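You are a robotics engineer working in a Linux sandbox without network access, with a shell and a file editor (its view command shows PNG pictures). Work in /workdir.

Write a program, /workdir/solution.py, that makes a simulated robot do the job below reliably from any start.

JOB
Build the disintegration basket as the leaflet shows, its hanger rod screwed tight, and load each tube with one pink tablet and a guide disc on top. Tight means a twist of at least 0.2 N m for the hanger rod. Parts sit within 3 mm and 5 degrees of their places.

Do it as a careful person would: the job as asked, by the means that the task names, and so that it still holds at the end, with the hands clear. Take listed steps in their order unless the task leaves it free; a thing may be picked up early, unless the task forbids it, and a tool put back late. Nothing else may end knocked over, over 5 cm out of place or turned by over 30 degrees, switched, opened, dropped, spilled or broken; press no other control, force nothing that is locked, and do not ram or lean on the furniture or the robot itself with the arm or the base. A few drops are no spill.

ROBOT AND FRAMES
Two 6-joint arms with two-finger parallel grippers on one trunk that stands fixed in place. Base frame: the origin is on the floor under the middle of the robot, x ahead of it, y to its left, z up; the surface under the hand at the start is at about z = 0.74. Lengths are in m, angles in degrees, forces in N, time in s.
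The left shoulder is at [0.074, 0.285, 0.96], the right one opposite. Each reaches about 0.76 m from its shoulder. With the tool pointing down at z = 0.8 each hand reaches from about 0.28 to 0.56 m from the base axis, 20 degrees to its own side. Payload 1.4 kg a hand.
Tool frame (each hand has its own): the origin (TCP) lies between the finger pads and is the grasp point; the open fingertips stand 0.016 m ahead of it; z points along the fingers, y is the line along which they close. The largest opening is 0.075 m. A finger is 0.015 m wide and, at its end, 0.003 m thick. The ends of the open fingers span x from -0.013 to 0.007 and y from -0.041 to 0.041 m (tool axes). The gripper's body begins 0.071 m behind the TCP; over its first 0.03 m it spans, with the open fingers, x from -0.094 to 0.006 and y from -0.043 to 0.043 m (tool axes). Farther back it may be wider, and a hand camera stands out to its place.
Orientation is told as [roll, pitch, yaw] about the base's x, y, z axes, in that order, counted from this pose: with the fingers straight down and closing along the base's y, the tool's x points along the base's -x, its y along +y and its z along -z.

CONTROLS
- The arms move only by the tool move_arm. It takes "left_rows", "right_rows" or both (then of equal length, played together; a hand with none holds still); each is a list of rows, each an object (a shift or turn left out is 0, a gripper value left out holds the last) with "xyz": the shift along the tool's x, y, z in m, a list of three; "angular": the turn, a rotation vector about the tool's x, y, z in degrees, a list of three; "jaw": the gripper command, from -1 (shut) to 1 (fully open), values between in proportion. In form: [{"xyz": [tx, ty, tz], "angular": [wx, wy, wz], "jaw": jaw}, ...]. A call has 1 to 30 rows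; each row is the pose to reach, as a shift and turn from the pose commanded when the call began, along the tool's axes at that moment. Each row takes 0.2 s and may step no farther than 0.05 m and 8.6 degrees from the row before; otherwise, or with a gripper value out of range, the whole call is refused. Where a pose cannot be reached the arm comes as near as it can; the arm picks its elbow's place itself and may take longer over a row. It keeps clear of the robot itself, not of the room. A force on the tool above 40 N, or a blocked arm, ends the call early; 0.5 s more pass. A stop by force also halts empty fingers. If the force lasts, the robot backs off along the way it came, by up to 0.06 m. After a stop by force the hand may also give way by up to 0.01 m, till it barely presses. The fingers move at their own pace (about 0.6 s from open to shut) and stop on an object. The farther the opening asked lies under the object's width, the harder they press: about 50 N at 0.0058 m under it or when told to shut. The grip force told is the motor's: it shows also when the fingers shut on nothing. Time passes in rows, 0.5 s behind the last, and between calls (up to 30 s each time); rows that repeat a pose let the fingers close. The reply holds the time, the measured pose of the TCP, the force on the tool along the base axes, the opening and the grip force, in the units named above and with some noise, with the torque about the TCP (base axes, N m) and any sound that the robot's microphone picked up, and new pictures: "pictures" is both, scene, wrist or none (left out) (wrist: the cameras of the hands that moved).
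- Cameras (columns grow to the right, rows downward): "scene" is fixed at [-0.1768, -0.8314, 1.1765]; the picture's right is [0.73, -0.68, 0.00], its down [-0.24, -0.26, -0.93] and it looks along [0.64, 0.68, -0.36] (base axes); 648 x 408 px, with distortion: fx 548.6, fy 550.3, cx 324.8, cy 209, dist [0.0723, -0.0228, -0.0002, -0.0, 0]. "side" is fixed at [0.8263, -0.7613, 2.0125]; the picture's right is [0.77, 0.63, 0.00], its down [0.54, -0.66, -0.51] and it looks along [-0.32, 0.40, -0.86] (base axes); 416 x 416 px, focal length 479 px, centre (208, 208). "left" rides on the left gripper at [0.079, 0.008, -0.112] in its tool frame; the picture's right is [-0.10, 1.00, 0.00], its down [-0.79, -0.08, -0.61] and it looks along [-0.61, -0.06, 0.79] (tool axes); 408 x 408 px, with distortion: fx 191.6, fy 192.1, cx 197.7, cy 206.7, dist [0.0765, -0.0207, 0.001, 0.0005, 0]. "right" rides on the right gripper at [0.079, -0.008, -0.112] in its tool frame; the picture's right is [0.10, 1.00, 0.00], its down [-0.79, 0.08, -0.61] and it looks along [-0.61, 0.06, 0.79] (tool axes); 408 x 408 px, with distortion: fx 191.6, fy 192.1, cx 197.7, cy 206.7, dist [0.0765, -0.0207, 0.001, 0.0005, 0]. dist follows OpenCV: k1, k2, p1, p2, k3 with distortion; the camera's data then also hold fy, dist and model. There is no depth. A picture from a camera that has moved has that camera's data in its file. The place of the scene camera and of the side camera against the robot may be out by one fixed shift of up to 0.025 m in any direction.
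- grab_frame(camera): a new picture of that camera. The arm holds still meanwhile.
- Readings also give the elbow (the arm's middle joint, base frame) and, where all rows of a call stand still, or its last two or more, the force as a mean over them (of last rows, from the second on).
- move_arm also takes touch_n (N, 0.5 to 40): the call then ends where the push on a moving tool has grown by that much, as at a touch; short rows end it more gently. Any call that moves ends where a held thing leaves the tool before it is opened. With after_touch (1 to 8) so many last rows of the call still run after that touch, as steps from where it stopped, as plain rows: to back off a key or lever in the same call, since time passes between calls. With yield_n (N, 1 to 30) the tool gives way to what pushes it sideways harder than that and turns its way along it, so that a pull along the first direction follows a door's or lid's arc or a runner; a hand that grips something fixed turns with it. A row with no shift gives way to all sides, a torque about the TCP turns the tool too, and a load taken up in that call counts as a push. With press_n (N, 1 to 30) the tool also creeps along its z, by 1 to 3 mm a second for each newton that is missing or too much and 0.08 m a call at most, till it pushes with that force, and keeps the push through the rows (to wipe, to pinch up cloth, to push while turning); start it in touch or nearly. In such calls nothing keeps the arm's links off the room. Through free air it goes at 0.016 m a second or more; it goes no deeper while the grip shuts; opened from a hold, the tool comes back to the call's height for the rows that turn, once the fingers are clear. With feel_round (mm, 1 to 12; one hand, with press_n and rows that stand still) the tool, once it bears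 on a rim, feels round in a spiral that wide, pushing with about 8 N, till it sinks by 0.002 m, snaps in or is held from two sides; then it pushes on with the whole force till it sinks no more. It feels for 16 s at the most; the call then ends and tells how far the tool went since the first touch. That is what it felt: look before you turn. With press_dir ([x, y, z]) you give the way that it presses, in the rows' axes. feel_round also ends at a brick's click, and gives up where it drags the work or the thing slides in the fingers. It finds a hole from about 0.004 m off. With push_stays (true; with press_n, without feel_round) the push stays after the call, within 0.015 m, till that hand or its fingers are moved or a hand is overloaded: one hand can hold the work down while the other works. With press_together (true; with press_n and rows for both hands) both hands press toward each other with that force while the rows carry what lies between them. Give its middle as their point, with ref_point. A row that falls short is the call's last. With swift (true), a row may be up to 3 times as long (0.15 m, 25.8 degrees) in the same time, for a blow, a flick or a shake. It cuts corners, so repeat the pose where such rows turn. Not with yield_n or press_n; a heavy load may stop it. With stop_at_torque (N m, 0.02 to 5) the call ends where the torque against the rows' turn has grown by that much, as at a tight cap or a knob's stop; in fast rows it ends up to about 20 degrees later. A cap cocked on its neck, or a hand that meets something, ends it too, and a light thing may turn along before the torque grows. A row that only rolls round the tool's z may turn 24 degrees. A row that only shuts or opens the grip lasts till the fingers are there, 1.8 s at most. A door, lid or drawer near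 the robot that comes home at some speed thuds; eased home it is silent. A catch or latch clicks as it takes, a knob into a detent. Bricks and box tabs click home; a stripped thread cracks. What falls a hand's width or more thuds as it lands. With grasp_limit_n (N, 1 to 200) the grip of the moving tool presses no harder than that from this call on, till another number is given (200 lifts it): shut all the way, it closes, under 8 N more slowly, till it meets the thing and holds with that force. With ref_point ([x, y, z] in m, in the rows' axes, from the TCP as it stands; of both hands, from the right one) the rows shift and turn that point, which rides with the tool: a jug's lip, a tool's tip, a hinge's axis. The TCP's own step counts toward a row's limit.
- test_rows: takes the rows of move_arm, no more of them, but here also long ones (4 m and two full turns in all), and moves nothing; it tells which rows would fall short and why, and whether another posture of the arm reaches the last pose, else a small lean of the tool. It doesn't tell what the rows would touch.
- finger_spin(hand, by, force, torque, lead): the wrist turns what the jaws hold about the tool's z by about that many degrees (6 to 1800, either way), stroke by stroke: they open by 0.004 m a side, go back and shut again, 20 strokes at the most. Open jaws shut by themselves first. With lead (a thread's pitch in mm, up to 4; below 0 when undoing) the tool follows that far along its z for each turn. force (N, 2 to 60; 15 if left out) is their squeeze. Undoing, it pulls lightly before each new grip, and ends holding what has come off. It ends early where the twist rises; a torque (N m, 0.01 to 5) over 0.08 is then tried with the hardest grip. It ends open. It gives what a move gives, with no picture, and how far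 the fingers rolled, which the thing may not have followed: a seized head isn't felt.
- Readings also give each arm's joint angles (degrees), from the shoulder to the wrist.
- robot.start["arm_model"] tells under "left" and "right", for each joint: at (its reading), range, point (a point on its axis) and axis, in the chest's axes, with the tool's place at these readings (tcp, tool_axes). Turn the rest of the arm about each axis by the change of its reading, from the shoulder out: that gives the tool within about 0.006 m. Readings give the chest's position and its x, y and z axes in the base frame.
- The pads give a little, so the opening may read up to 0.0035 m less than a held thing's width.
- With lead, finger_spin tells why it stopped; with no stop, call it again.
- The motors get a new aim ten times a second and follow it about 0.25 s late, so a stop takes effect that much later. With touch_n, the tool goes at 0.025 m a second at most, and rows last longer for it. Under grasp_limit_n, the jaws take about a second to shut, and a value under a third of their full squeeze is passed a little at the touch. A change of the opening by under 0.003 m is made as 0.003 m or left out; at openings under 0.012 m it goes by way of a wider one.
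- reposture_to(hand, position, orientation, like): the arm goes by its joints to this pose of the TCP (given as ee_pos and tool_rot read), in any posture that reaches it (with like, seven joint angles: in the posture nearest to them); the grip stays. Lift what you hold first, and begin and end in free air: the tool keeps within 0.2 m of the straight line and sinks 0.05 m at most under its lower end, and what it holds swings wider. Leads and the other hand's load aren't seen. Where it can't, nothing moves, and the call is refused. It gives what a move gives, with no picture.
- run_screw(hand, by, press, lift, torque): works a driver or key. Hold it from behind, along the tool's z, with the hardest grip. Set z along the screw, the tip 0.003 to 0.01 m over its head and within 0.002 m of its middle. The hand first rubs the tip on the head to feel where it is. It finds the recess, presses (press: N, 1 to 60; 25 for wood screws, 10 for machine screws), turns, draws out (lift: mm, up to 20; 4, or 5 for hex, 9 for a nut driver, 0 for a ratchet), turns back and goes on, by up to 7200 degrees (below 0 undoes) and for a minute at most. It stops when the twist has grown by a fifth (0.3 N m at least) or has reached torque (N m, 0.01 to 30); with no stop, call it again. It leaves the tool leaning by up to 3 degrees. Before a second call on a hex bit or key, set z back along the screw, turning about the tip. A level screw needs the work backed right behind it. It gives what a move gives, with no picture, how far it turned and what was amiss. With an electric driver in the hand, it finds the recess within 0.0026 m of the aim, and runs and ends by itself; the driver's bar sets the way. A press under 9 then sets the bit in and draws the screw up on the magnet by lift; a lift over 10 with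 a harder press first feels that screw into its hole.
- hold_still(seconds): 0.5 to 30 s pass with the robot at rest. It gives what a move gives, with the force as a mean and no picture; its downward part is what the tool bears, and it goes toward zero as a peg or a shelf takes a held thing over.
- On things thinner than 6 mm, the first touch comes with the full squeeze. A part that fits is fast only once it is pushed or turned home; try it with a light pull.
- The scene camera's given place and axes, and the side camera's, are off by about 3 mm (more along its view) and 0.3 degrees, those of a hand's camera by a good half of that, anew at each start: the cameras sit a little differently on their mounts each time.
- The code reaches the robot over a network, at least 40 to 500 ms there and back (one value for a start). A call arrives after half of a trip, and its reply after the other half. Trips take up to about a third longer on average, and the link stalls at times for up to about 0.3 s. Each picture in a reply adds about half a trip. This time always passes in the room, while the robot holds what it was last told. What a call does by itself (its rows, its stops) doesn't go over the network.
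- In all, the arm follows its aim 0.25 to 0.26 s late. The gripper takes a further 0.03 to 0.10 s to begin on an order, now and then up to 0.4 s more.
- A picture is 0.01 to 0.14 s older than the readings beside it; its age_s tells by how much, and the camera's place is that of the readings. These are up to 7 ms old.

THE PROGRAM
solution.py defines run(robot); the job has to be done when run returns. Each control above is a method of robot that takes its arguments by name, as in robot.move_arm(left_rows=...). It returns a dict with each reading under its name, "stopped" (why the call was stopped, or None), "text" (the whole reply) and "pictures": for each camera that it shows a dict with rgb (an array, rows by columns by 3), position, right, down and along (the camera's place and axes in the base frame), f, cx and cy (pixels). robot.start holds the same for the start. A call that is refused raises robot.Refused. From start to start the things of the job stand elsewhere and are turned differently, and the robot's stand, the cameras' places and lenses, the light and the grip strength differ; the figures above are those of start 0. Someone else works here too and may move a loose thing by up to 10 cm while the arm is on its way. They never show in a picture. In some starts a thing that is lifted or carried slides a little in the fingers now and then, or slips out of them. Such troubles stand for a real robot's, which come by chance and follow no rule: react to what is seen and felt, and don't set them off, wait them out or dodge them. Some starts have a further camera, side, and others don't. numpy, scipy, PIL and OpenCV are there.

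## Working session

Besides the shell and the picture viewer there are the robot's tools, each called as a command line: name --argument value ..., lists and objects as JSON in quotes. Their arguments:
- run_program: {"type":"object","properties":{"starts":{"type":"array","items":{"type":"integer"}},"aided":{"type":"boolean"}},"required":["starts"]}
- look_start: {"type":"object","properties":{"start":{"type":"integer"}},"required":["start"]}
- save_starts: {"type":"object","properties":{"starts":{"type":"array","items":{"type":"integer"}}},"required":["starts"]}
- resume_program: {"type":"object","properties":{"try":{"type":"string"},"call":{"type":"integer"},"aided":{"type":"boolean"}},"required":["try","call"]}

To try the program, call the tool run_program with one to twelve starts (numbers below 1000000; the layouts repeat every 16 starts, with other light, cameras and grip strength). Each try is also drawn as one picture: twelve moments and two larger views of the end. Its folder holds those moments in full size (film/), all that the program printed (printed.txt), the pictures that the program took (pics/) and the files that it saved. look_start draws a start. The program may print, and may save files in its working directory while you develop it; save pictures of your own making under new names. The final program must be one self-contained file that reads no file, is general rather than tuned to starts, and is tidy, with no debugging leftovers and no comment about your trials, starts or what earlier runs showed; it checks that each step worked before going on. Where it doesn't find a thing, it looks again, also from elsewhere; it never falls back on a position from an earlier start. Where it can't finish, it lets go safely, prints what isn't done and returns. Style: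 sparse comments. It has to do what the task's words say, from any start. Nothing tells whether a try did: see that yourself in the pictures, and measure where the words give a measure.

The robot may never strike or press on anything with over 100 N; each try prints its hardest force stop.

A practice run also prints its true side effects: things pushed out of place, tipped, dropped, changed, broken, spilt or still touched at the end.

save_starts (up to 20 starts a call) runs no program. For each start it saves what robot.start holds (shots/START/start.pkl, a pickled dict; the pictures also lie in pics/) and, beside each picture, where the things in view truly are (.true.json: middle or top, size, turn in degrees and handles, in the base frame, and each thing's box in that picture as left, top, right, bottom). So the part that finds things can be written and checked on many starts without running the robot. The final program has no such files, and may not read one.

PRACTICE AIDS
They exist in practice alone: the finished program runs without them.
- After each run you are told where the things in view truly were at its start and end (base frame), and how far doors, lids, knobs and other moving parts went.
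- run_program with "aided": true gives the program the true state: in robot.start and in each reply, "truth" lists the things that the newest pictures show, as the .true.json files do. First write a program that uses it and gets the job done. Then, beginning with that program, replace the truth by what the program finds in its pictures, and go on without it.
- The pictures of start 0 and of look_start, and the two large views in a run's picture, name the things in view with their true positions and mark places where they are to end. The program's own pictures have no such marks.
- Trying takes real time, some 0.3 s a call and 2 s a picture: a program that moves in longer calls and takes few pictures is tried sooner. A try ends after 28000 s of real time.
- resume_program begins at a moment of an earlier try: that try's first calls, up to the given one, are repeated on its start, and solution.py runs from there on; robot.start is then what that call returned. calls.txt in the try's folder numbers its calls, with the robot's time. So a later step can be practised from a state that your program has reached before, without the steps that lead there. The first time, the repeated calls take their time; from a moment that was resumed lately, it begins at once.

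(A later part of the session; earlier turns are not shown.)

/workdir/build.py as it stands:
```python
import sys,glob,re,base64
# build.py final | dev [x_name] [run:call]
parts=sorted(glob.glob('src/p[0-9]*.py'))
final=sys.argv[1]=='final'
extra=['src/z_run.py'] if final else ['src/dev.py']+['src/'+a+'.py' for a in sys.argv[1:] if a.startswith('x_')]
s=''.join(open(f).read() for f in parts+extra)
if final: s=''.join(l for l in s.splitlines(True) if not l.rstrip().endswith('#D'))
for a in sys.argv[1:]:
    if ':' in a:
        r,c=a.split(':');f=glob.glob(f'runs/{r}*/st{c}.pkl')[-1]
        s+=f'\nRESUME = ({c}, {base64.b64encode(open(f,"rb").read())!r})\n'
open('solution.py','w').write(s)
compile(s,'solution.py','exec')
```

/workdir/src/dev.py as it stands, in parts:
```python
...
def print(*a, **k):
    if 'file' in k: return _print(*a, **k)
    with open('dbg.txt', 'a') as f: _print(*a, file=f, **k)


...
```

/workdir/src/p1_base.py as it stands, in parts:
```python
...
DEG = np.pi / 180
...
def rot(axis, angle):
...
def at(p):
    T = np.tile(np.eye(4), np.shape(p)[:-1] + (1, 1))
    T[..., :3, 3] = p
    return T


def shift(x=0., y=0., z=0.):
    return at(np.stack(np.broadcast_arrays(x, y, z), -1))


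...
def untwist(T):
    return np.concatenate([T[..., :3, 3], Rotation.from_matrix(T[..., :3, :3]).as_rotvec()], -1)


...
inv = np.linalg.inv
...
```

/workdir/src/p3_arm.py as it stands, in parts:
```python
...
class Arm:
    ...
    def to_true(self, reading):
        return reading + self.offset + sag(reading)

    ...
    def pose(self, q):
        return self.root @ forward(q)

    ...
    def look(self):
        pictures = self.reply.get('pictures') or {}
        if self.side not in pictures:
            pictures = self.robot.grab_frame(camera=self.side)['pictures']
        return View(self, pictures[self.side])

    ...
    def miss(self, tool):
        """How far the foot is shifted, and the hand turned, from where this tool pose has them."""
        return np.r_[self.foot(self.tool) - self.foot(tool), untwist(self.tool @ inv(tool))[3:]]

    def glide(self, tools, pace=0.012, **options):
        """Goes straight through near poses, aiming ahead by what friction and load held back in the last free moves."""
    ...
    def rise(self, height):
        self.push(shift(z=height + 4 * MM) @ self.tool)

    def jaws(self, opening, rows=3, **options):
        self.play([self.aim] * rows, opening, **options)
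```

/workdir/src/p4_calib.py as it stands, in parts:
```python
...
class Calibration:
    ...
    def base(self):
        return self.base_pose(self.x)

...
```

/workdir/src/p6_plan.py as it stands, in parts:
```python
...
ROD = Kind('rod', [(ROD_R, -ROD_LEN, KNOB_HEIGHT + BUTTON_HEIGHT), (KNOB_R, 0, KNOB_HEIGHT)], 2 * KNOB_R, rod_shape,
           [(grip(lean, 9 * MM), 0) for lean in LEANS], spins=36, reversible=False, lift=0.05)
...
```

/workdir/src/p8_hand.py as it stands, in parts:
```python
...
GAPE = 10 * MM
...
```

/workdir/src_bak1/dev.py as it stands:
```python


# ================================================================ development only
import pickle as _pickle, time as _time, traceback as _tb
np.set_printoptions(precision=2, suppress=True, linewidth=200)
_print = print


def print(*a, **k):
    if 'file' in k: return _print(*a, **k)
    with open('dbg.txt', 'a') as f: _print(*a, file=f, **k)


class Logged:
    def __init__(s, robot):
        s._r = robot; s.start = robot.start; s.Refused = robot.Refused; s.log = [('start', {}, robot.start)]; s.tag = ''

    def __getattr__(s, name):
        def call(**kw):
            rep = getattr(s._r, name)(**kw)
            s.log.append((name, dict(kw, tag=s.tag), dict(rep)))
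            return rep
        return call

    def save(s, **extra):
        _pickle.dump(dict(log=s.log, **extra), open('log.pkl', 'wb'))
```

```bash
cd /workdir && cat src/p7_site.py src/p8_hand.py src/p9_job.py src/x_4.py; cat off.py t25.py sub.py
```

```text
# ---------------------------------------------------------------- the workplace

PARK = (-30, 0.2, 1.0, 0)
SURVEY = [(-15, 0.26, 0.98, 0), (12, 0.26, 0.98, 0), (42, 0.26, 0.98, 0),
          (45, 0.44, 0.98, 15), (28, 0.44, 0.98, 15), (10, 0.44, 0.98, 15), (-10, 0.44, 0.98, 15)]
FOREARM_BALLS = np.array([[0, 0, -z, 0.04] for z in (0, 0.05, 0.1)])


class Workplace:
    """The arms, and what they have seen of the bench."""

    def __init__(self, robot):
        self.robot = robot
        self.arms = [Arm(robot, side) for side in ('left', 'right')]
        self.active = None
        self.base = None
        self.fixed, self.loose, self.fitted = [], [], []

    def solids(self, but=None):
        return self.fixed + [solid for thing in self.loose + self.fitted if thing is not but for solid in thing.solids]

    def other_hand(self, arm):
        return post(at(self.arms[arm is self.arms[0]].tool[:3, 3] - [0, 0, 0.03]), 0.11, 0.4)

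    def room(self, arm, joints, solids, opening):
        frames = [arm.root @ frame for frame in link_frames(joints)]
        riding = np.vstack([hand_balls(opening), arm.load])
        return np.minimum(clearance(solids, frames[3], riding), clearance(solids, frames[1], FOREARM_BALLS))

    def go(self, arm, goal, opening=None, look=False):
        """Takes the arm to these joint angles by the shortest of a few ways that is clear."""
        if np.isnan(goal).any():
            raise Setback('out of reach')
        if self.active not in (None, arm):
            self.park()
        self.active = arm
        solids = self.solids() + [TRUNK, self.other_hand(arm)]
        width = max(arm.opening, opening or 0)

        def raised(q):
            above = arm.solve(shift(z=np.array([0.03, 0.06, 0.1])) @ arm.pose(q))
            back = [[q - [0, angle, 0, 0, 0, 0]] for angle in (0.1, 0.2, 0.35, 0.55)]
            return [[]] + [[p] for p in above if not np.isnan(p).any()] + back

        ways = [np.array([arm.joints] + up + down + [goal]) for up in raised(arm.joints) for down in raised(goal)]
        best = None
        for way in sorted(ways, key=lambda way: norm(np.diff(forward(way)[:, :3, 3], axis=0)).sum() + 0.02 * len(way)):
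            joints = np.vstack([np.linspace(a, b, int(abs(a - b).max() / 0.025) + 2) for a, b in zip(way, way[1:])])
            gap = self.room(arm, joints, solids, width)
            gone = np.r_[0, np.cumsum(norm(np.diff(forward(joints)[:, :3, 3], axis=0)))]
            wanted = np.minimum(0.025, np.minimum(gap[0] + 0.2 * gone, gap[-1] + 0.2 * (gone[-1] - gone)) - 0.002)
            shortfall = (wanted - gap).max()
            if best is None or shortfall < best[0]:
                best = shortfall, way
            if shortfall <= 0:
                break
        print('  go', arm.side, len(best[1]), round(best[0], 4), (arm.pose(goal)[:3, 3] * 1e3).round(), (goal / DEG).round())  #D
        if best[0] > 0.015:
            raise Setback('no clear way')
        arm.travel(best[1][1:], opening=opening, look=look)
        arm.check()
        return arm.look() if look else None

    def park(self):
        arm, self.active = self.active, None
        self.go(arm, arm.station(*PARK))
        self.active = None

    def survey(self):
        views = []
        for arm in self.arms:
            views += [self.go(arm, arm.station(*station), 0, look=True) for station in SURVEY]
        return views

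    def calibration_poses(self, arm, view, base, count=6):
        """Postures of wide variety, well above the bench, from which the camera sees the base."""
        random = np.random.default_rng(0)
        places = base[:3, 3] + random.uniform([-0.25, -0.2, 0.14], [0.03, 0.2, 0.3], (40000, 3))
        yaw, lean, roll = random.uniform([-2.5, -1, -0.6], [2.5, 0.6, 0.6], (40000, 3)).T
        tools = at(places) @ rot(Z, yaw) @ rot(Y, lean) @ rot(X, roll) @ DOWN
        q = arm.solve(tools, 6 * DEG)
        seen = carry(inv(tools @ arm.mount), base[None, :3, 3])[:, 0]
        uv = view.image_of(seen) - view.centre
        good = (abs(q[:, 0]) < 1.2) & (norm(seen) < 0.34) & (abs(uv - [0, -105]) < [120, 45]).all(1)
        q, tools = q[good], tools[good]
        behind = block(base @ shift(x=0.28), 0.4, 2, 1)
        q = q[clearance([block(base, 2, 2, 0.12), behind, TRUNK, self.other_hand(arm)], tools, hand_balls(0)[::3]) > 0.01]
        chosen = [arm.joints]
        for _ in range(count if len(q) else 0):
            chosen.append(q[norm((q[:, None] - chosen) * [3, 2, 2, 1, 1, 0.6]).min(1).argmax()])
        return sorted(chosen[1:], key=lambda q: q[5])

    def calibrate(self, views):
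        """Finds the base and the errors of the arms. Returns the views with those taken on the way."""
        calibration = Calibration(self.arms)

        def add(view):
            fit = spot_base(view)
            if fit:
                calibration.add(view, fit)
            return view

        for view in views:
            add(view)
        if not calibration.sightings:
            raise Setback('the lower plate was not found')
        calibration.solve()
        base = calibration.base
        self.fixed = [block(base @ shift(z=-0.02), 0.6, 1.4, 0.13), block(base @ shift(x=0.34), 0.3, 0.7, 0.22)]
        for arm in self.arms[::-1]:
            own = next(view for view in views if view.arm is arm)
            for q in self.calibration_poses(arm, own, base):
                with suppress(Setback):
                    views.append(add(self.go(arm, q, look=True)))
        calibration.solve()
        print('calibration', len(calibration.sightings), norm(calibration.misses).round(1), calibration.x[:3], [a.offset / DEG for a in self.arms])  #D
        self.calibration = calibration  #D
        self.base = calibration.base
        for view in views:
            view.update()
        balance_colours(views, self.base)
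        return views

    def on_support(self, pose, kind, reach=0.008):
        """The pose moved up or down, if it is not far, until the thing rests on the bench or the furniture."""
        drops = np.arange(-reach, reach, 0.25 * MM)
        free = clearance(self.fixed, shift(z=drops) @ pose, kind.balls * [0.7, 0.7, 1, 1] if abs(pose[2, 2]) > 0.9 else kind.balls) > 0
        return shift(z=drops[free.argmax()]) @ pose if free.any() and not free[0] else pose

    def take_stock(self, views):
        plan = Plan(views, self.base, -0.27, 0.36, 0.64)
        tubes, discs, lids = find_tubes(plan), find_discs(plan), find_lid(plan)
        holders = [fit for fit in find_holder(plan) if 0.1 < norm((fit.place - self.base[:3, 3])[:2]) < 0.45]
        tubes, discs, lid, holder = tubes[:6], discs[:6], lids[0], holders[0]
        taken = [fit.place for fit in tubes + discs + [lid, holder]]
        self.fixed = furniture(plan, self.base, [fit.place for fit in discs], taken) + [Solid(holder.pose, HOLDER)]
        tablets = [fit for fit in find_tablets(plan) if min(solid.distance(fit.place) for solid in self.fixed) > -0.002][:6]
        self.loose = [Thing(kind, self.on_support(fit.pose, kind))
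                      for kind, fits in ((TUBE, tubes), (LID, [lid]), (TABLET, tablets), (DISC, discs)) for fit in fits]
        self.loose.append(Thing(ROD, at([*holder.place[:2], TABLE + 0.005 + ROD_LEN])))
        for name, fits in (('tubes', tubes), ('discs', discs), ('lid', lids), ('holder', holders), ('tablets', tablets)):  #D
            print(name, [(round(f.quality, 2), *(f.place * 1e3).round().astype(int).tolist()) for f in fits])  #D


# ---------------------------------------------------------------- taking and setting down

GAPE = 10 * MM
GRIP_FORCE = 25
PECKS = [radius * MM * np.array([np.cos(2.4 * k), np.sin(2.4 * k), 0]) for k, radius in enumerate([0, 0, *np.linspace(1, 3, 14)])]


def is_upright(pose):
    return abs(pose[2, 2]) > 0.9


def turned_like(pose, model):
    """The pose, spun about its own z to lie as near as it can to the model."""
    return pose @ rot(Z, bearing((inv(pose) @ model)[:3, 0]))


class Hands(Workplace):
    def sight(self, thing, views, across=4):
        """Measures a thing that rests on the bench anew."""
        level = inv(thing.pose) @ at(thing.place)
        spin = 4 if thing.kind is LID or not is_upright(thing.pose) else 0.01
        fit = Fit(views, thing.kind.shape, thing.pose, slack_about(level, slack(across, 1, 0.3, spin)), (6, 4, 3, 2, 1.5))
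        print('  sight', thing.kind.name, round(fit.quality, 2), fit.count, (fit.place - thing.place) * 1e3)  #D
        if thing.kind is ROD: return  #D
        if fit.quality < 0.3:
            raise Setback(f'the {thing.kind.name} is not where it was')
        thing.pose = fit.pose

    def pick(self, thing, leg):
        arm, kind = leg.arm, thing.kind
        grasp = inv(thing.pose) @ leg.pick
        self.robot.tag = 'hover'  #D
        views = [self.go(arm, arm.solve(shift(z=kind.lift) @ leg.pick), kind.width + GAPE, look=True)]
        self.sight(thing, views)
        tool = self.on_support(thing.pose, kind) @ grasp
        arm.descend(tool, (0.024, 0.014, 0.007))
        arm.settle(shift(z=0.007) @ tool, 1.2 * MM, 3)
        arm.creep(shift(z=0.003) @ tool)
        arm.push(tool)
        self.robot.tag = 'at'  #D
        views.append(arm.look())
        self.sight(thing, views, 2)
        arm.jaws(0, 6, grasp_limit_n=GRIP_FORCE)
        print('  width', arm.opening, arm.reply[arm.side + '_finger_force'])  #D
        hold = inv(arm.tool) @ thing.pose
        if not self.grips(arm, kind):
            arm.jaws(kind.width + GAPE)
            arm.rise(kind.lift)
            raise Setback(f'the {kind.name} was missed')
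        self.loose.remove(thing)
        arm.held, arm.hold = thing, shift(y=-hold[1, 3]) @ hold
        arm.descend(tool, [h for h in (0.008, 0.016, 0.028, 0.04) if kind is ROD])
        arm.rise(kind.lift - (arm.tool - tool)[2, 3])

    @staticmethod
    def grips(arm, kind):
        return -4.5 * MM < arm.opening - kind.width < 2 * MM

    def see_load(self, arm, view):
        """Measures how the thing lies in the fingers."""
        kind = arm.held.kind
        if not self.grips(arm, kind):
            raise Setback(f'the {kind.name} slipped out')
        room = slack_about(inv(arm.hold) @ shift(z=0.01), np.r_[np.array([1, 0.5, 1]) * MM, np.array([0.7, 3, 0.7]) * DEG])
        fit = Fit([view], kind.shape, view.tool @ arm.hold, room)
        hold = inv(view.tool) @ fit.pose
        print('  load', round(fit.quality, 2), fit.count, (hold - arm.hold)[:3, 3] * 1e3, untwist(hold @ inv(arm.hold))[3:] / DEG)  #D
        arm.hold = hold

    def let_go(self, arm, gape, rise=0.035):
        thing = arm.held
        thing.pose = arm.tool @ arm.hold
        arm.jaws(thing.kind.width + gape, 4)
        arm.held = None
        arm.rise(rise)
        return thing

    def bring(self, leg, see_seat, entry, margin=3.5 * MM):
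        """Carries the held thing to just over its seat, which it enters at this height over its final place.
        Returns the tool pose that puts it home."""
        arm, end = leg.arm, leg.end
        turns = end.pose @ end.kind.turns
        pose = min(turns, key=lambda turn: norm(untwist(inv(turn) @ leg.place @ arm.hold)[3:]))
        if end.kind is not LID:
            pose = turned_like(pose, leg.place @ arm.hold)
        self.robot.tag = 'gate'  #D
        view = self.go(arm, arm.solve(shift(z=end.rise) @ pose @ inv(arm.hold), 0), look=True)
        over = shift(z=entry + margin)
        for attempt in range(5):
            self.see_load(arm, view)
            tool = see_seat(view) @ pose @ inv(arm.hold)
            if attempt and norm(arm.miss(over @ tool)[:2]) < 0.8 * MM:
                break
            if not attempt:
                arm.descend(over @ tool, [h for h in (0.05, 0.02, 0.009, 0.004, 0) if h < end.rise - entry - margin - 0.002])
            arm.settle(over @ tool)
            self.robot.tag = 'low'  #D
            view = arm.look()
        return tool

    def enter(self, arm, tool, entry, depth):
        """Lowers the held thing into its seat. Where it lands on the rim, it is lifted and tried a little to one side."""
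        for aside in PECKS:
            mouth = at(aside) @ shift(z=entry) @ tool
            if aside is not PECKS[0]:
                arm.creep(shift(z=8 * MM) @ mouth, shift(z=3.5 * MM) @ mouth)
                arm.settle(shift(z=3.5 * MM) @ mouth)
            arm.push(mouth, shift(z=-depth) @ mouth)
            if arm.miss(mouth)[2] > -0.6 * depth:
                arm.push(shift(z=-depth - 5 * MM) @ mouth)
            print('  enter', aside * 1e3, arm.miss(mouth)[:3] * 1e3)  #D
            if arm.miss(mouth)[2] < -0.6 * depth:
                return
        raise Setback(f'the {arm.held.kind.name} does not go in')


# ---------------------------------------------------------------- the job

SEATS = {TUBE: at(HOLES) @ shift(z=TUBE_LEN / 2 - POCKET_DEPTH),
         LID: shift(z=np.array([LID_TOP])),
         ROD: shift(z=np.array([HUB_TOP + 4 * MM])),
         TABLET: at(HOLES) @ shift(z=LID_TOP + 4 * MM),
         DISC: at(HOLES) @ shift(z=LID_TOP + 2.2 * MM)}
RISE = {TUBE: 0.09, LID: 0.025, ROD: 0.1, TABLET: 0.025, DISC: 0.025}
SEAT_GAPE = 6 * MM


class Job(Hands):
    def __init__(self, robot):
        super().__init__(robot)
        self.empty = {kind: list(range(len(seats))) for kind, seats in SEATS.items()}
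        self.tight = False

    def seat(self, kind, k, solids):
        return Goal(kind, self.base @ SEATS[kind][k], solids, RISE[kind], SEAT_GAPE)

    def order_pockets(self):
        """Leaves those pockets till last that can be reached between their neighbours."""
        left, order = list(self.empty[TUBE]), []
        while left:
            def cost(k):
                others = [solid for j in left if j != k for solid in TUBE.solids(self.base @ SEATS[TUBE][j])]
                return min(self.seat(TUBE, k, self.fixed + others).table(arm)[0].min() for arm in self.arms)
            order.insert(0, min(left, key=cost))
            left.remove(order[0])
        self.empty[TUBE] = order

    def see_base(self, view):
        """How the base is displaced from where the calibration has it."""
        fit = Fit([view], lambda eye: base_shape(eye, HOLES[self.empty[TUBE]]), self.base, slack(2, 2, 0.3, 0.3))
        print('  base', round(fit.quality, 2), fit.count, (fit.place - self.base[:3, 3]) * 1e3, untwist(fit.pose @ inv(self.base))[3:] / DEG)  #D
        return fit.pose @ inv(self.base)

    def see_lid(self, view):
        """How the top plate is displaced from its seat."""
        seat = self.base @ SEATS[LID][0]
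        fit = Fit([view], lid_shape, seat, slack(2, 1, 0.3, 1))
        print('  lid', round(fit.quality, 2), fit.count, (fit.place - seat[:3, 3]) * 1e3, untwist(fit.pose @ inv(seat))[3:] / DEG)  #D
        return fit.pose @ inv(seat)

    def fit_next(self, kind):
        things = [thing for thing in self.loose if thing.kind is kind]
        if not things:
            raise Setback(f'no {kind.name} is in sight')
        solids = self.solids()
        seats = {self.seat(kind, k, solids): k for k in self.empty[kind][:1 if kind is TUBE else 6]}
        starts = {Goal(kind, thing.pose, self.solids(thing), kind.lift, GAPE): thing for thing in things}
        start, end = min(itertools.product(starts, seats),
                         key=lambda pair: best_leg(self.arms, *pair).cost + 5 * starts[pair[0]].failures)
        thing = starts[start]
        rests = rests_for(kind, free_spots(self.arms, start.solids, self.base), start.solids)
        leg = first_leg(self.arms, start, end, lambda: rests)
        print(kind.name.upper(), seats[end], thing.place * 1e3, leg and (leg.arm.side, round(leg.cost, 1), leg.end is end, np.arccos(-leg.pick[2, 2]) / DEG, np.arccos(-leg.place[2, 2]) / DEG), 'call', self.robot.n)  #D
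        thing.failures += 1
        if leg is None:
            raise Setback(f'the {kind.name} cannot be reached')
        self.pick(thing, leg)
        if leg.end is not end:
            return self.set_down(leg)
        {TUBE: self.seat_tube, LID: self.seat_lid, ROD: self.seat_rod, TABLET: self.drop_tablet, DISC: self.drop_disc}[kind](leg)
        self.empty[kind].remove(seats[end])
        if kind in (TUBE, LID, ROD):
            thing.pose = end.pose
            self.fitted.append(thing)

    def set_down(self, leg):
        arm = leg.arm
        tool = self.bring(leg, lambda view: np.eye(4), 2 * MM)
        arm.push(tool, shift(z=-4 * MM) @ tool)
        thing = self.let_go(arm, GAPE)
        thing.pose = self.on_support(leg.end.pose, thing.kind, 0.012)
        self.loose.append(thing)

    def seat_tube(self, leg):
        arm = leg.arm
        tool = self.bring(leg, self.see_base, POCKET_DEPTH)
        self.enter(arm, tool, POCKET_DEPTH, POCKET_DEPTH)
        arm.push(shift(z=-3 * MM) @ tool)
        self.let_go(arm, SEAT_GAPE)
        self.robot.tag = 'out'; arm.look()  #D

    def seat_lid(self, leg):
        arm = leg.arm
        tool = self.bring(leg, self.see_base, RECESS_DEPTH)
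        self.enter(arm, tool, RECESS_DEPTH, RECESS_DEPTH)
        arm.push(shift(z=-3 * MM) @ tool)
        self.let_go(arm, GAPE)
        self.robot.tag = 'out'  #D
        self.see_lid(arm.look())

    def seat_rod(self, leg):
        arm = leg.arm
        entry = ROD_LEN - 4 * MM
        tool = self.bring(leg, self.see_lid, entry)
        self.robot.dump(self)  #D
        raise Halt  #D

    def plan_stroke(self):
        """The arm and the grips, about the knob's underside, of the best quarter turn clockwise."""
        knob = Goal(ROD, at(self.base[:3, 3]) @ shift(z=HUB_TOP), self.solids(self.fitted[-1]), 0.04, GAPE)
        strokes = []
        for arm, lean in itertools.product(self.arms, range(10, 55, 5)):
            grips = rot(Z, np.arange(150, -150, -5) * DEG) @ grip(lean, 10.5 * MM)
            costs = knob.judge(arm, knob.pose @ grips) + lean / 30
            strokes += [(costs[k:k + 19].max(), arm, grips[k:k + 19]) for k in range(len(grips) - 18)]
        cost, arm, grips = min(strokes, key=lambda stroke: stroke[0])
        if cost == np.inf:
            raise Setback('the knob cannot be turned')
        return arm, grips

    def drop_tablet(self, leg):
        pass

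    def drop_disc(self, leg):
        pass

    def set_up(self):
        for arm in self.arms:
            arm.travel([arm.station(*PARK)], opening=0)
        self.take_stock(self.calibrate(self.survey()))
        self.order_pockets()

    def work(self):
        if self.base is None:
            self.set_up()
        for kind in SEATS:
            while self.empty[kind]:
                self.robot.dump(self)  #D
                self.fit_next(kind)


def knob_height(job, v):
    hub = job.see_lid(v) @ job.base @ shift(z=HUB_TOP)
    shape = lambda eye: {'relief': outline(*cylinder_pieces(eye, KNOB_R, 0, KNOB_HEIGHT, 40))}
    fs = [Fit([v], shape, hub @ shift(z=z * MM), slack(.3, 1.5, .1, .01), (2, 1.5)) for z in range(0, 12, 2)]
    f = max(fs, key=lambda f: f.count)
    print('   knob', [(f.count, round(float((inv(hub) @ f.pose)[2, 3] * 1e3), 1)) for f in fs])
    return (inv(hub) @ f.pose)[2, 3]


def main(job):
    robot = job.robot
    arm, grips = job.plan_stroke()
    print(arm.side, np.arccos(-grips[0, 2, 2]) / DEG, arm.solve(at(job.base[:3, 3]) @ shift(z=HUB_TOP) @ grips[[0, -1]]) / DEG)
    hub = at(job.base[:3, 3]) @ shift(z=HUB_TOP)
    job.active.rise(.03)
    robot.tag = 'knob'
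    v = job.go(arm, arm.solve(shift(z=.04) @ hub @ grips[0]), ROD.width + GAPE, look=True)
    h = .001
    hub = at(job.see_lid(v)[:3] @ hub[:, 3])
    tool = shift(z=h) @ hub @ grips[0]
    arm.descend(tool, (.02, .008, .002, 0))
    for k in range(14):
        tools = shift(z=h) @ hub @ grips
        arm.jaws(0, 4, grasp_limit_n=12)
        t0 = arm.reply[arm.side + '_torque']
        arm.glide(shift(z=-.002) @ tools[1:], pace=.035, stop_at_torque=.25)
        print('STROKE', k, arm.opening, arm.reply[arm.side + '_finger_force'], t0, arm.reply[arm.side + '_torque'], [key + str(arm.reply[key]) for key in arm.reply if not key.startswith(('left_', 'right_', 'chest', 'truth', 'text', 'pict', 'time', 'left j', 'right j'))])
        stopped = arm.stopped or arm.reply[arm.side + '_torque'][2] > .15
        arm.jaws(ROD.width + GAPE, 3)
        if stopped or arm.reply[arm.side + '_torque'][2] > .2: arm.look(); break
        arm.glide(tools[::-1], pace=.035)
        arm.creep(tools[0])
        arm.look()
        robot.dump(job)
import glob,sys,os,json
exec(''.join(open(f).read() for f in sorted(glob.glob('/workdir/src/p[0-9]*.py'))+['/workdir/src/dev.py']));print=_print
def load(run):
    d=_pickle.load(open(glob.glob(f'/workdir/runs/{run}/log.pkl')[-1],'rb'));L=d['log']
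    class R: start=L[0][2]
    arms=[Arm(R,s) for s in('left','right')];V=[]
    for i,(name,kw,rep) in enumerate(L):
        for a in arms:
            if a.side+'_width' in rep: a.take(rep)
            if i and a.side in (rep.get('pictures') or {}):
                v=View(a,rep['pictures'][a.side]);v.tag=kw.get('tag');v.i=i;v.rep=rep;V.append(v)
    return arms,V,d
def truth(d):
    T={}
    for name,kw,rep in d['log']:
        for t in rep.get('truth',[]): T[(t['name'],tuple(np.round(t['centre'],2)))]=t
    return list(T.values())
def save(f,im): cv2.imwrite(f,np.clip(im,0,255).astype(np.uint8)[...,::-1] if im.ndim==3 else np.clip(im,0,255).astype(np.uint8))
def tile(ims,cols):
    ims=list(ims)+[ims[0]*0]*(-len(ims)%cols)
    return np.vstack([np.hstack(ims[k:k+cols]) for k in range(0,len(ims),cols)])
def calibrated(run):
    arms,V,d=load(run);C=Calibration(arms)
    for v in V:
        f=spot_base(v)
        if f:C.add(v,f)
    C.solve()
    for v in V:v.update()
    return arms,V,d,C
def lay(k):
    """calibrated survey of layout k; truth in my frame"""
    run=f'00[67]_start{k+16}';arms,V,d=load(run);c=_pickle.load(open('/workdir/v/cal16.pkl','rb'))[k];C=Calibration(arms);C.x=c['x']
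    for arm,*e in zip(arms,*C.errors(C.x)): arm.root,arm.offset,arm.mount=e
    for v in V:v.update()
    g=inv(_pickle.load(open('/workdir/v/gauge.pkl','rb'))[run])
    T=[dict(t,p=carry(g,np.array([t['centre']]))[0]) for t in c['truth']]
    return arms,V,C,T
_lay=lay
def lay(k):
    arms,V,C,T=_lay(k)
    balance_colours(V,C.base)
    return arms,V,C,T
def state(run,call=None):
    fs=glob.glob(f'/workdir/runs/{run}*/st*.pkl');f=max(fs,key=lambda f:int(f.split('/st')[-1][:-4])) if call is None else [f for f in fs if f.endswith(f'/st{call}.pkl')][-1]
    class R: start={}
    return undump(open(f,'rb').read(),R)
def replay(run):
    """job at the end, and the views of the run with its calibration"""
    job=state(run);d=_pickle.load(open(glob.glob(f'/workdir/runs/{run}*/log.pkl')[-1],'rb'));V=[]
    for i,(name,kw,rep) in enumerate(d['log']):
        for a in job.arms:
            if a.side+'_width' in rep: a.take(rep)
            rows=kw.get(a.side+'_rows')
            if rows and kw.get('pictures'): a.slack=0.
            if i and a.side in (rep.get('pictures') or {}):
                v=View(a,rep['pictures'][a.side]);v.tag=kw.get('tag');v.i=i+d.get('first',0);v.rep=rep;V.append(v)
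    return job,V,d
def crop(v,p,size=(96,96),S=5,gain=1.3,fits=()):
    u=v.pixel(np.array(p)[None])[0].round();w,h=size
    im=cv2.resize(cv2.getRectSubPix(v.rgb,size,(float(u[0])+.5,float(u[1])+.5)),None,fx=S,fy=S,interpolation=cv2.INTER_CUBIC)*gain
    for (shape,T),c in zip(fits,[(255,0,0),(255,255,0),(0,255,0),(255,0,255)]):
        for pts in shape(carry(inv(T),v.eye[None])[0]).values():
            for q in (v.pixel(carry(T,pts[0]))-u+[w/2-1,h/2-1]+.5)*S: cv2.circle(im,tuple(q.round().astype(int).tolist()),1,c,-1)
    cv2.putText(im,f'{getattr(v,"i","")} {getattr(v,"tag","")}',(3,14),0,.5,(255,255,0),1)
    return im
import sys
exec(open('off.py').read())
d=_pickle.load(open(glob.glob(f'/workdir/runs/{sys.argv[1]}*/log.pkl')[-1],'rb'))
last=None
for i,(n,kw,rep) in enumerate(d['log']):
    s=[(t['name'],t['centre'],t['yaw'],t.get('tilt'),t.get('foot_top_z')) for t in rep.get('truth',[]) if any(k in t['name'] for k in sys.argv[2:])]
    if s and s!=last: print(i+d['first'],s);last=s
def sub(f,a,b):
    f=f if '/' in f else __import__('glob').glob(f'/workdir/src/{f}*.py')[0]
    s=open(f).read();assert s.count(a)>=1,(f,a);open(f,'w').write(s.replace(a,b))
def between(f,a,b,new):
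    f=f if '/' in f else __import__('glob').glob(f'/workdir/src/{f}*.py')[0]
    s=open(f).read();i=s.index(a);j=s.index(b,i) if b else len(s);open(f,'w').write(s[:i]+new+s[j:])
```

View /workdir/start0/pics/000_scene.png

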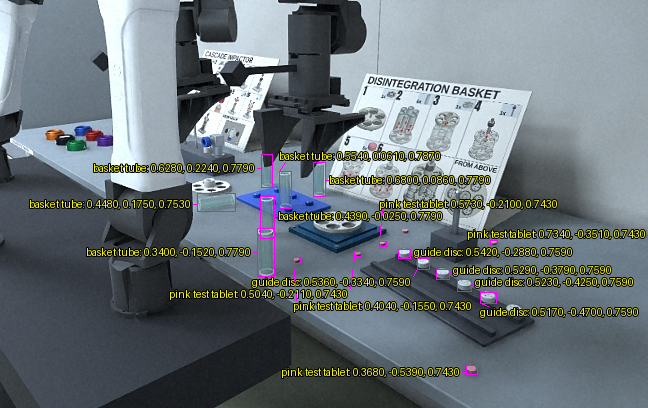

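```bash
cd /workdir && ls runs; ls runs/018*; ls runs/018*/film | head -20; ls v | head -100; nproc; free -g
```

```text
002_start0
003_start0
004_start0
005_start0
006_start16
006_start17
006_start18
006_start19
007_start20
007_start21
007_start22
007_start23
007_start24
007_start25
007_start26
007_start27
007_start28
007_start29
007_start30
007_start31
008_start17
008_start22
008_start26
009_start33
010_start33
011_start33
012_start33
013_start33
014_start33
015_start33
016_start33
017_start33
018_start33
calls.txt
dbg.txt
film
film.png
log.pkl
pics
printed.txt
solution.py
st377.pkl
st383.pkl
st387.pkl
00_558s.png
01_589s.png
02_589s.png
03_623s.png
04_657s.png
05_696s.png
06_696s.png
07_736s.png
08_778s.png
09_822s.png
10_822s.png
11_857s.png
a.png
b.png
c.png
cal.pkl
cal16.pkl
gauge.pkl
init.pkl
joint.pkl
joint3.pkl
left.png
o1.txt
o2.txt
poses.pkl
r17.png
r22.png
r26.png
right.png
sc0.png
sc1.png
sc2.png
sc3.png
site0.pkl
site1.pkl
site10.pkl
site11.pkl
site12.pkl
site13.pkl
site14.pkl
site15.pkl
site2.pkl
site3.pkl
site4.pkl
site5.pkl
site6.pkl
site7.pkl
site8.pkl
site9.pkl
2
               total        used        free      shared  buff/cache   available
Mem:               3           0           3           0           0           3
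Swap:              0           0           0
```

```bash
cd /workdir && cat src/x_2.py src/x_3.py; cat runs/016*/dbg.txt | cut -c1-220; echo; cat runs/018*/dbg.txt | cut -c1-260; cat runs/018*/printed.txt; tail -5 runs/018*/calls.txt | cut -c1-300
```

```text
def run(robot):
    robot = Logged(robot)
    a = Arm(robot, 'right')
    q = np.array([30, 36, 80, 30, 15, 20]) * DEG
    a.play([q - [0, .3, 0, 0, 0, 0], q - [0, .15, 0, 0, 0, 0]]); q = a.aim
    def rep(s): print(s, f"{a.reply['time']:.1f}", 'aim', (a.aim - q) / DEG, 'read', (a.reading - q) / DEG)
    rep('arrive')
    for k in range(4): a.play([a.aim]); rep('hold')
    for k in range(2): a.take(robot.hold_still(seconds=1.5)); rep('still')
    for sg in (1, 1, 1, -1, -1, -1, -1):
        a.play([a.aim + sg * .3 * DEG]); rep('step')
        a.play([a.aim] * 5); rep('hold')
    for k in range(2): a.play([a.aim] * 10); rep('hold')


def run(robot):
    robot = Logged(robot)
    w = Hands(robot)
    try:
        for arm in w.arms:
            arm.travel([arm.station(*PARK)], opening=0)
        arm = w.arms[0]
        T = arm.pose(arm.station(10, .42, .93, 10))
        arm.travel([arm.solve(shift(z=.025) @ T)])
        R = rot(Z, -arm.reading[0])[:3, :3]
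        Q = lambda z: arm.to_reading(arm.solve(shift(z=z * MM) @ T))
        def say(t, z=0): print(t, R @ arm.miss(shift(z=z * MM) @ T) * 1e3, 'dq', (arm.reading - arm.aim) / DEG, arm.reply['left_wrist_force'], arm.reply['time'])
        for k in range(8):
            arm.play([Q(15), Q(15), Q(7), Q(2), Q(0), Q(0)]); say('hop')
        for k in range(5):
            arm.play([Q(0), Q(0)]); say('still')
        for k in range(3):
            arm.take(robot.hold_still(seconds=5)); say('hold')
        for k in range(8):
            arm.play([Q(15), Q(15), Q(10), Q(7), Q(5), Q(4), Q(3), Q(2.5), Q(2), Q(1.5), Q(1), Q(.5), Q(0), Q(0)]); say('slow')
        for k in range(8):
            arm.play([Q(15), Q(15), Q(0), Q(0)]); say('fast')
        for z in np.arange(-.5, -8.1, -.5):
            arm.play([Q(z)]); say('step', z)
        for z in np.arange(-7.5, 8.1, .5):
            arm.play([Q(z)]); say('stepup', z)
    except Exception:
        _tb.print_exc(file=__import__('sys').stdout)
    robot.save()
[-18.75  -8.14 143.55 -13.71  36.99  19.74]
[-44.54 -16.35 151.22 -19.5   -8.38  -4.62]
  load 0.83 105 [-0.23 -0.02  0.29] [-0.03  0.21  0.02]
  lid 0.81 166 [ 1.09 -0.86  0.18] [-0.15  0.02  0.28]
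   glide [-0.65  0.28 -3.45 -1.04  1.57 -0.4 ] lead [2.98 5.96 6.12 0.   0.   0.  ] 0.3 [2.0, 2.5, -0.4] 
   glide [-0.49  0.14 -0.33 -0.3   0.36 -0.09] lead [ 4.6   4.23  8.7   0.78 -1.18  0.3 ] 0.14 [2.3, 2.6, -0.9] 
   glide [ 0.03  0.74  0.87 -0.17  0.21  0.06] lead [ 5.47  3.45  8.95  0.78 -1.18  0.3 ] 0.09 [1.0, 0.9, 0.5] 
  enter [0. 0. 0.] [ 0.03  0.74 -7.13]
   glide [-0.64  0.05  1.78 -0.17  0.21 -0.04] lead [ 5.47  3.45  8.95  0.78 -1.18  0.3 ] 0.09 [1.7, 1.1, -1.4] 
65 [-0.34  0.12 66.77]
   glide [-0.06  0.26  4.99  0.04 -0.14  0.06] lead [ 5.47  3.45  8.95  0.78 -1.18  0.3 ] 0.04 [-2.0, -1.7, -0.1] 
50 [-0.28  0.07 54.99]
   glide [ 0.11  0.43  5.78  0.17 -0.28  0.08] lead [ 5.47  3.45  8.95  0.78 -1.18  0.3 ] 0.02 [1.0, 1.2, -0.7] 
35 [-0.32  0.07 40.78]
   glide [ 0.61  0.9   6.65  0.23 -0.35  0.16] lead [ 5.47  3.45  8.95  0.78 -1.18  0.3 ] 0.04 [-0.9, 0.2, 0.7] 
25 [ 0.07  0.47 31.65]
   glide [ 0.49  0.77  6.73  0.23 -0.35  0.17] lead [ 5.47  3.45  8.95  0.78 -1.18  0.3 ] 0.03 [0.0, -0.3, -0.1] 
18 [-0.03  0.36 24.73]
   glide [ 0.72  0.9   6.91  0.23 -0.35  0.16] lead [ 5.47  3.45  8.95  0.78 -1.18  0.3 ] 0.04 [0.5, 0.9, -0.3] 
14 [ 0.2   0.5  20.91]
   glide [ 0.68  0.7   5.67  0.1  -0.2   0.16] lead [ 5.47  3.45  8.95  0.78 -1.18  0.3 ] 0.04 [-0.8, -0.8, -0.3] 
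10 [ 0.38  0.51 15.68]
   glide [ 0.97  0.89  5.85  0.1  -0.2   0.16] lead [ 5.47  3.45  8.95  0.78 -1.18  0.3 ] 0.04 [-1.2, 0.5, -0.3] 
6 [ 0.67  0.71 11.86]
   glide [ 1.42  1.25  6.85  0.16 -0.27  0.15] lead [ 5.47  3.45  8.95  0.78 -1.18  0.3 ] 0.04 [-0.1, 1.1, 0.1] 
2 [1.02 0.98 8.85]
   glide [ 1.07  0.95 10.15  0.16 -0.27  0.13] lead [ 5.47  3.45  8.95  0.78 -1.18  0.3 ] 0.07 [1.0, 0.7, 1.5] 
-2 [0.67 0.68 8.15]
DUMP 272
   glide [ 4.6   3.53  4.36  0.41 -0.57  0.06] lead [ 5.47  3.45  8.95  0.78 -1.18  0.3 ] 0.04 [-0.8, 0.3, -0.4] 
  lid 0.81 160 [-0.12 -0.23 -0.27] [-0.1   0.05 -0.  ]
rod 0.3918918918918919 [  1.01   0.42   9.32  13.32  -7.62 526.93]
DUMP 275

right 14.999999999999995 [[ 36.39  48.52  58.9   61.8  -10.63 -42.55]
 [ 36.88  48.8   58.37  62.67  10.54  45.95]]
   glide [-1.22 -1.   -5.57 -0.35  0.34 -0.05] lead [-0.85 -1.73 -3.25  0.    0.    0.  ] 0.04 [0.1, -0.6, -0.3] 
  go right 2 -0.0017 [442. -13. 916.] [ 36.  49.  49.  71. -11. -43.]
  lid 0.74 154 [ 0.25 -0.73 -0.48] [-0.07 -0.06 -0.4 ]
   glide [-1.13 -0.18 -5.17 -0.69  0.39 -0.25] lead [ 0.   -2.01 -3.45  0.    0.    0.  ] 0.0 [11.1, 8.7, 1.5] 
   glide [-0.15 -0.84  0.03  0.07  0.    0.07] lead [ 0.85 -1.88  0.43  0.52 -0.3   0.19] 0.0 [-0.8, -1.6, 0.0] 
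   glide [ 1.83  0.42  3.78  0.39 -0.52  0.  ] lead [-0.16  0.28  0.41  0.52 -0.3   0.19] 0.24 [3.3, 3.1, 1.2] 
   glide [ 1.5   0.12  0.99  0.31 -0.41  0.03] lead [-1.78  0.3  -2.43  0.52 -0.3   0.19] 0.23 [1.0, 1.6, 0.8] 
   glide [-0.01 -0.24 -0.25  0.6  -0.38  0.27] lead [-3.17  0.57 -3.17  0.52 -0.3   0.19] 0.3 [-3.0, -3.0, -1.0] 
STROKE 0 0.0248 16.1 [-0.04, 0.1, 0.02] [-0.05, -0.1, 0.05] ['stoppedNone']
   glide [-2.63  2.81 -0.91  0.68 -0.57  0.05] lead [-3.17  0.57 -3.17  0.52 -0.3   0.19] 0.08 [9.3, 5.0, 0.9] 
   glide [-2.34  2.56 -1.91  0.6  -0.46 -0.04] lead [-3.17  0.57 -3.17  0.52 -0.3   0.19] 0.0 [-1.9, -0.6, 1.0] 
DUMP 377
   glide [ 1.2   0.34 -0.28  0.44 -0.14  0.95] lead [-1.41 -1.35 -1.74  0.07  0.05  0.22] 0.17 [-3.2, -2.3, 0.8] 
STROKE 1 0.0248 14.6 [-0.03, 0.03, 0.01] [-0.03, -0.02, 0.08] ['stoppedNone']
   glide [-1.24  0.6   0.91  0.13 -0.2  -0.08] lead [-1.41 -1.35 -1.74  0.07  0.05  0.22] 0.0 [-0.9, -1.2, 0.6] 
   glide [-1.24  0.59  0.91  0.13 -0.2  -0.18] lead [-1.41 -1.35 -1.74  0.07  0.05  0.22] 0.0 [-1.7, -0.9, -0.6] 
DUMP 383
   glide [ 0.3  -2.21  2.03  0.22 -0.3  70.37] lead [-0.48 -1.8  -2.42  0.07  0.05  0.22] 0.19 [-3.3, -2.6, -1.2] stopped in row 5 (right hand): the torque grew by the amount asked; the commanded pose is now the measured one
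STROKE 2 0.0251 11.7 [0.05, 0.02, 0.03] [0.01, 0.01, -0.05] ['stoppedstopped in row 5 (right hand): the torque grew by the amount asked; the commanded pose is now the measured one', 'stopped in row 5 (right hand)the torque grew by the amount asked; the command
DUMP 387
383 849.1 s grab_frame
384 851.7 s move_arm
385 854.7 s move_arm
386 856.4 s move_arm
387 856.8 s grab_frame
```

View /workdir/runs/018_start33/film.png

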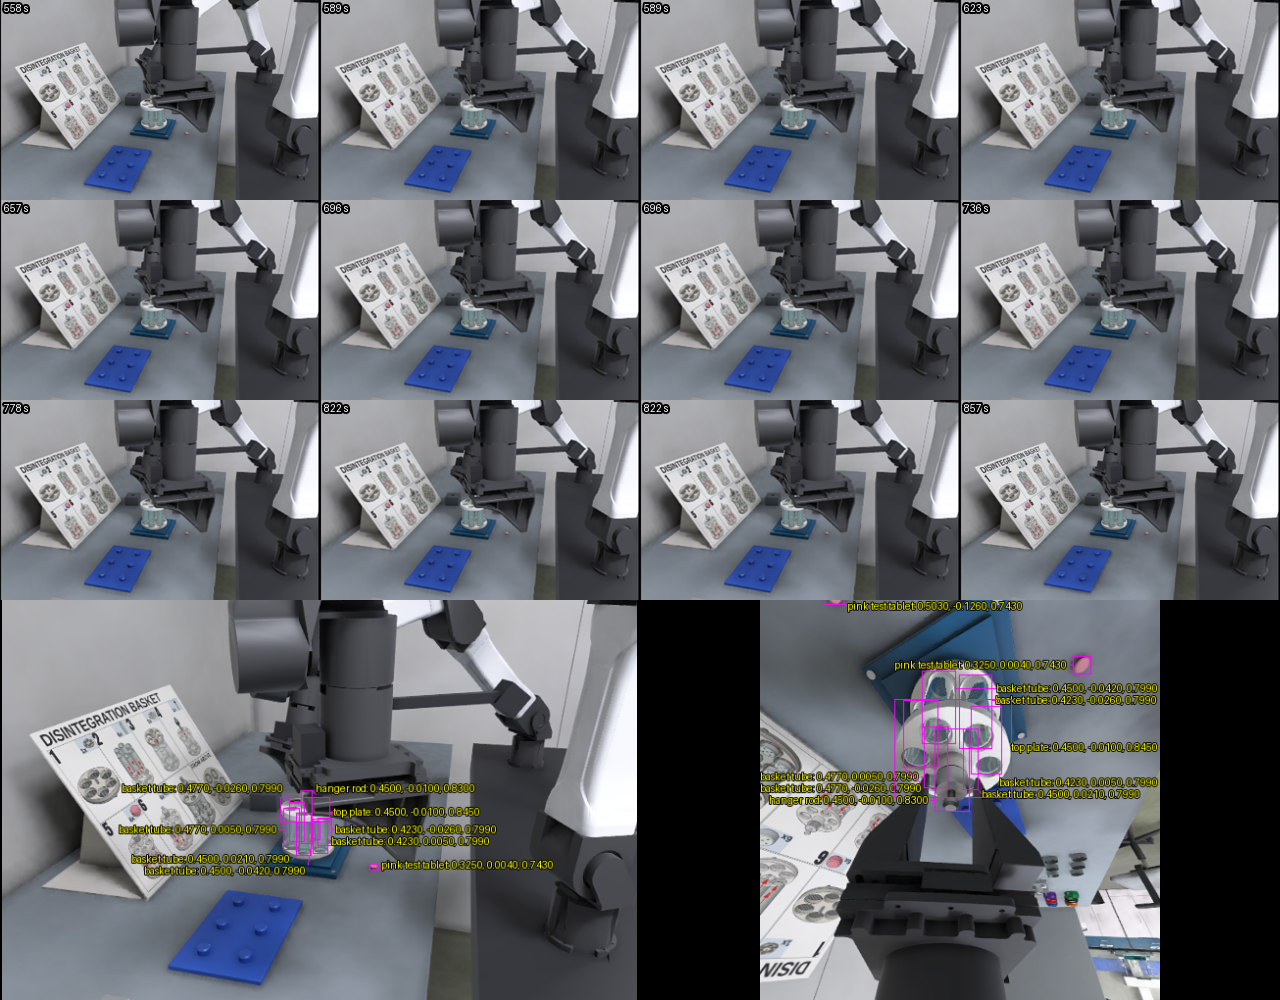

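```bash
cd /workdir && cat > src/x_5.py <<'E'


def main(job):
    robot = job.robot
    arm = job.active
    hub = at(job.base[:3, 3])
    arm.jaws(0, 6, grasp_limit_n=40)
    arm.lead = -arm.miss(arm.pose(arm.to_true(arm.aim)))
    T0 = arm.tool
    knob = at((T0 @ shift(z=.009))[:3, 3])
    print(arm.opening, arm.reply['right_finger_force'], arm.reply['right_torque'])
    for k in range(1, 16):
        arm.glide(np.array([knob @ rot(Z, -k * DEG) @ inv(knob) @ T0] * 2))
        print('STEP', k, untwist(arm.tool @ inv(T0))[3:] / DEG, arm.reply['right_torque'], arm.reply['right_wrist_force'], (arm.reading - arm.aim) / DEG, arm.reply['text'][-200:] if 'sound' in arm.reply['text'] else '')
        if abs(arm.reply['right_torque'][2]) > .42: break
    print(arm.reply['text'])
    arm.aim = arm.reading
    arm.jaws(ROD.width + GAPE)
    arm.lead[:] = 0
    arm.rise(.04)
    arm.look()
E
python build.py dev x_5 018:387
```

```text
(no output)
```

resume_program --try "018_start33" --call 387 --aided true

```text
start 33: the program ran to its end; ended at 887 s after 19 calls; force stops 0; side effects: none; picture: runs/019_start33/film.png
truly, at the start (base frame, m): basket tube middle [0.637, 0.297, 0.779], turned 123.0 degrees; pink test tablet middle [0.325, 0.004, 0.743], turned 130.0 degrees; guide disc middle [0.389, -0.171, 0.759], turned -77.0 degrees; basket tube middle [0.428, 0.116, 0.779], turned 140.0 degrees; pink test tablet middle [0.528, -0.242, 0.743], turned 159.0 degrees; guide disc middle [0.399, -0.216, 0.759], turned -77.0 degrees; basket tube middle [0.596, -0.061, 0.779], turned 158.0 degrees; pink test tablet middle [0.503, -0.126, 0.743], turned 41.0 degrees; guide disc middle [0.41, -0.261, 0.759], turned -77.0 degrees; basket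 tube middle [0.52, 0.389, 0.779], turned 62.0 degrees; pink test tablet middle [0.373, -0.252, 0.749], turned -6.0 degrees; guide disc middle [0.42, -0.306, 0.759], turned -77.0 degrees; basket tube middle [0.276, 0.033, 0.779], turned -45.0 degrees; pink test tablet middle [0.266, -0.331, 0.743], turned -142.0 degrees; guide disc middle [0.43, -0.351, 0.759], turned -77.0 degrees; basket tube middle [0.5, 0.103, 0.779], turned -65.0 degrees
truly, at the end (base frame, m): basket tube middle [0.423, -0.025, 0.799], turned 62.0 degrees; pink test tablet middle [0.325, 0.004, 0.743], turned 130.0 degrees; guide disc middle [0.389, -0.171, 0.759], turned -77.0 degrees; basket tube middle [0.477, 0.005, 0.799], turned 128.0 degrees; guide disc middle [0.399, -0.216, 0.759], turned -77.0 degrees; basket tube middle [0.423, 0.006, 0.799], turned 167.0 degrees; pink test tablet middle [0.503, -0.126, 0.743], turned 41.0 degrees; guide disc middle [0.41, -0.261, 0.759], turned -77.0 degrees; basket tube middle [0.451, 0.021, 0.799], turned 20.0 degrees; guide disc middle [0.42, -0.306, 0.759], turned -77.0 degrees; basket tube middle [0.477, -0.027, 0.799], turned -26.0 degrees; guide disc middle [0.43, -0.351, 0.759], turned -77.0 degrees; basket tube middle [0.45, -0.041, 0.799], turned -66.0 degrees; guide disc middle [0.44, -0.395, 0.759], turned -77.0 degrees; top plate middle [0.45, -0.01, 0.845], turned 148.0 degrees; hanger rod middle [0.45, -0.01, 0.83], turned -82.0 degrees
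```

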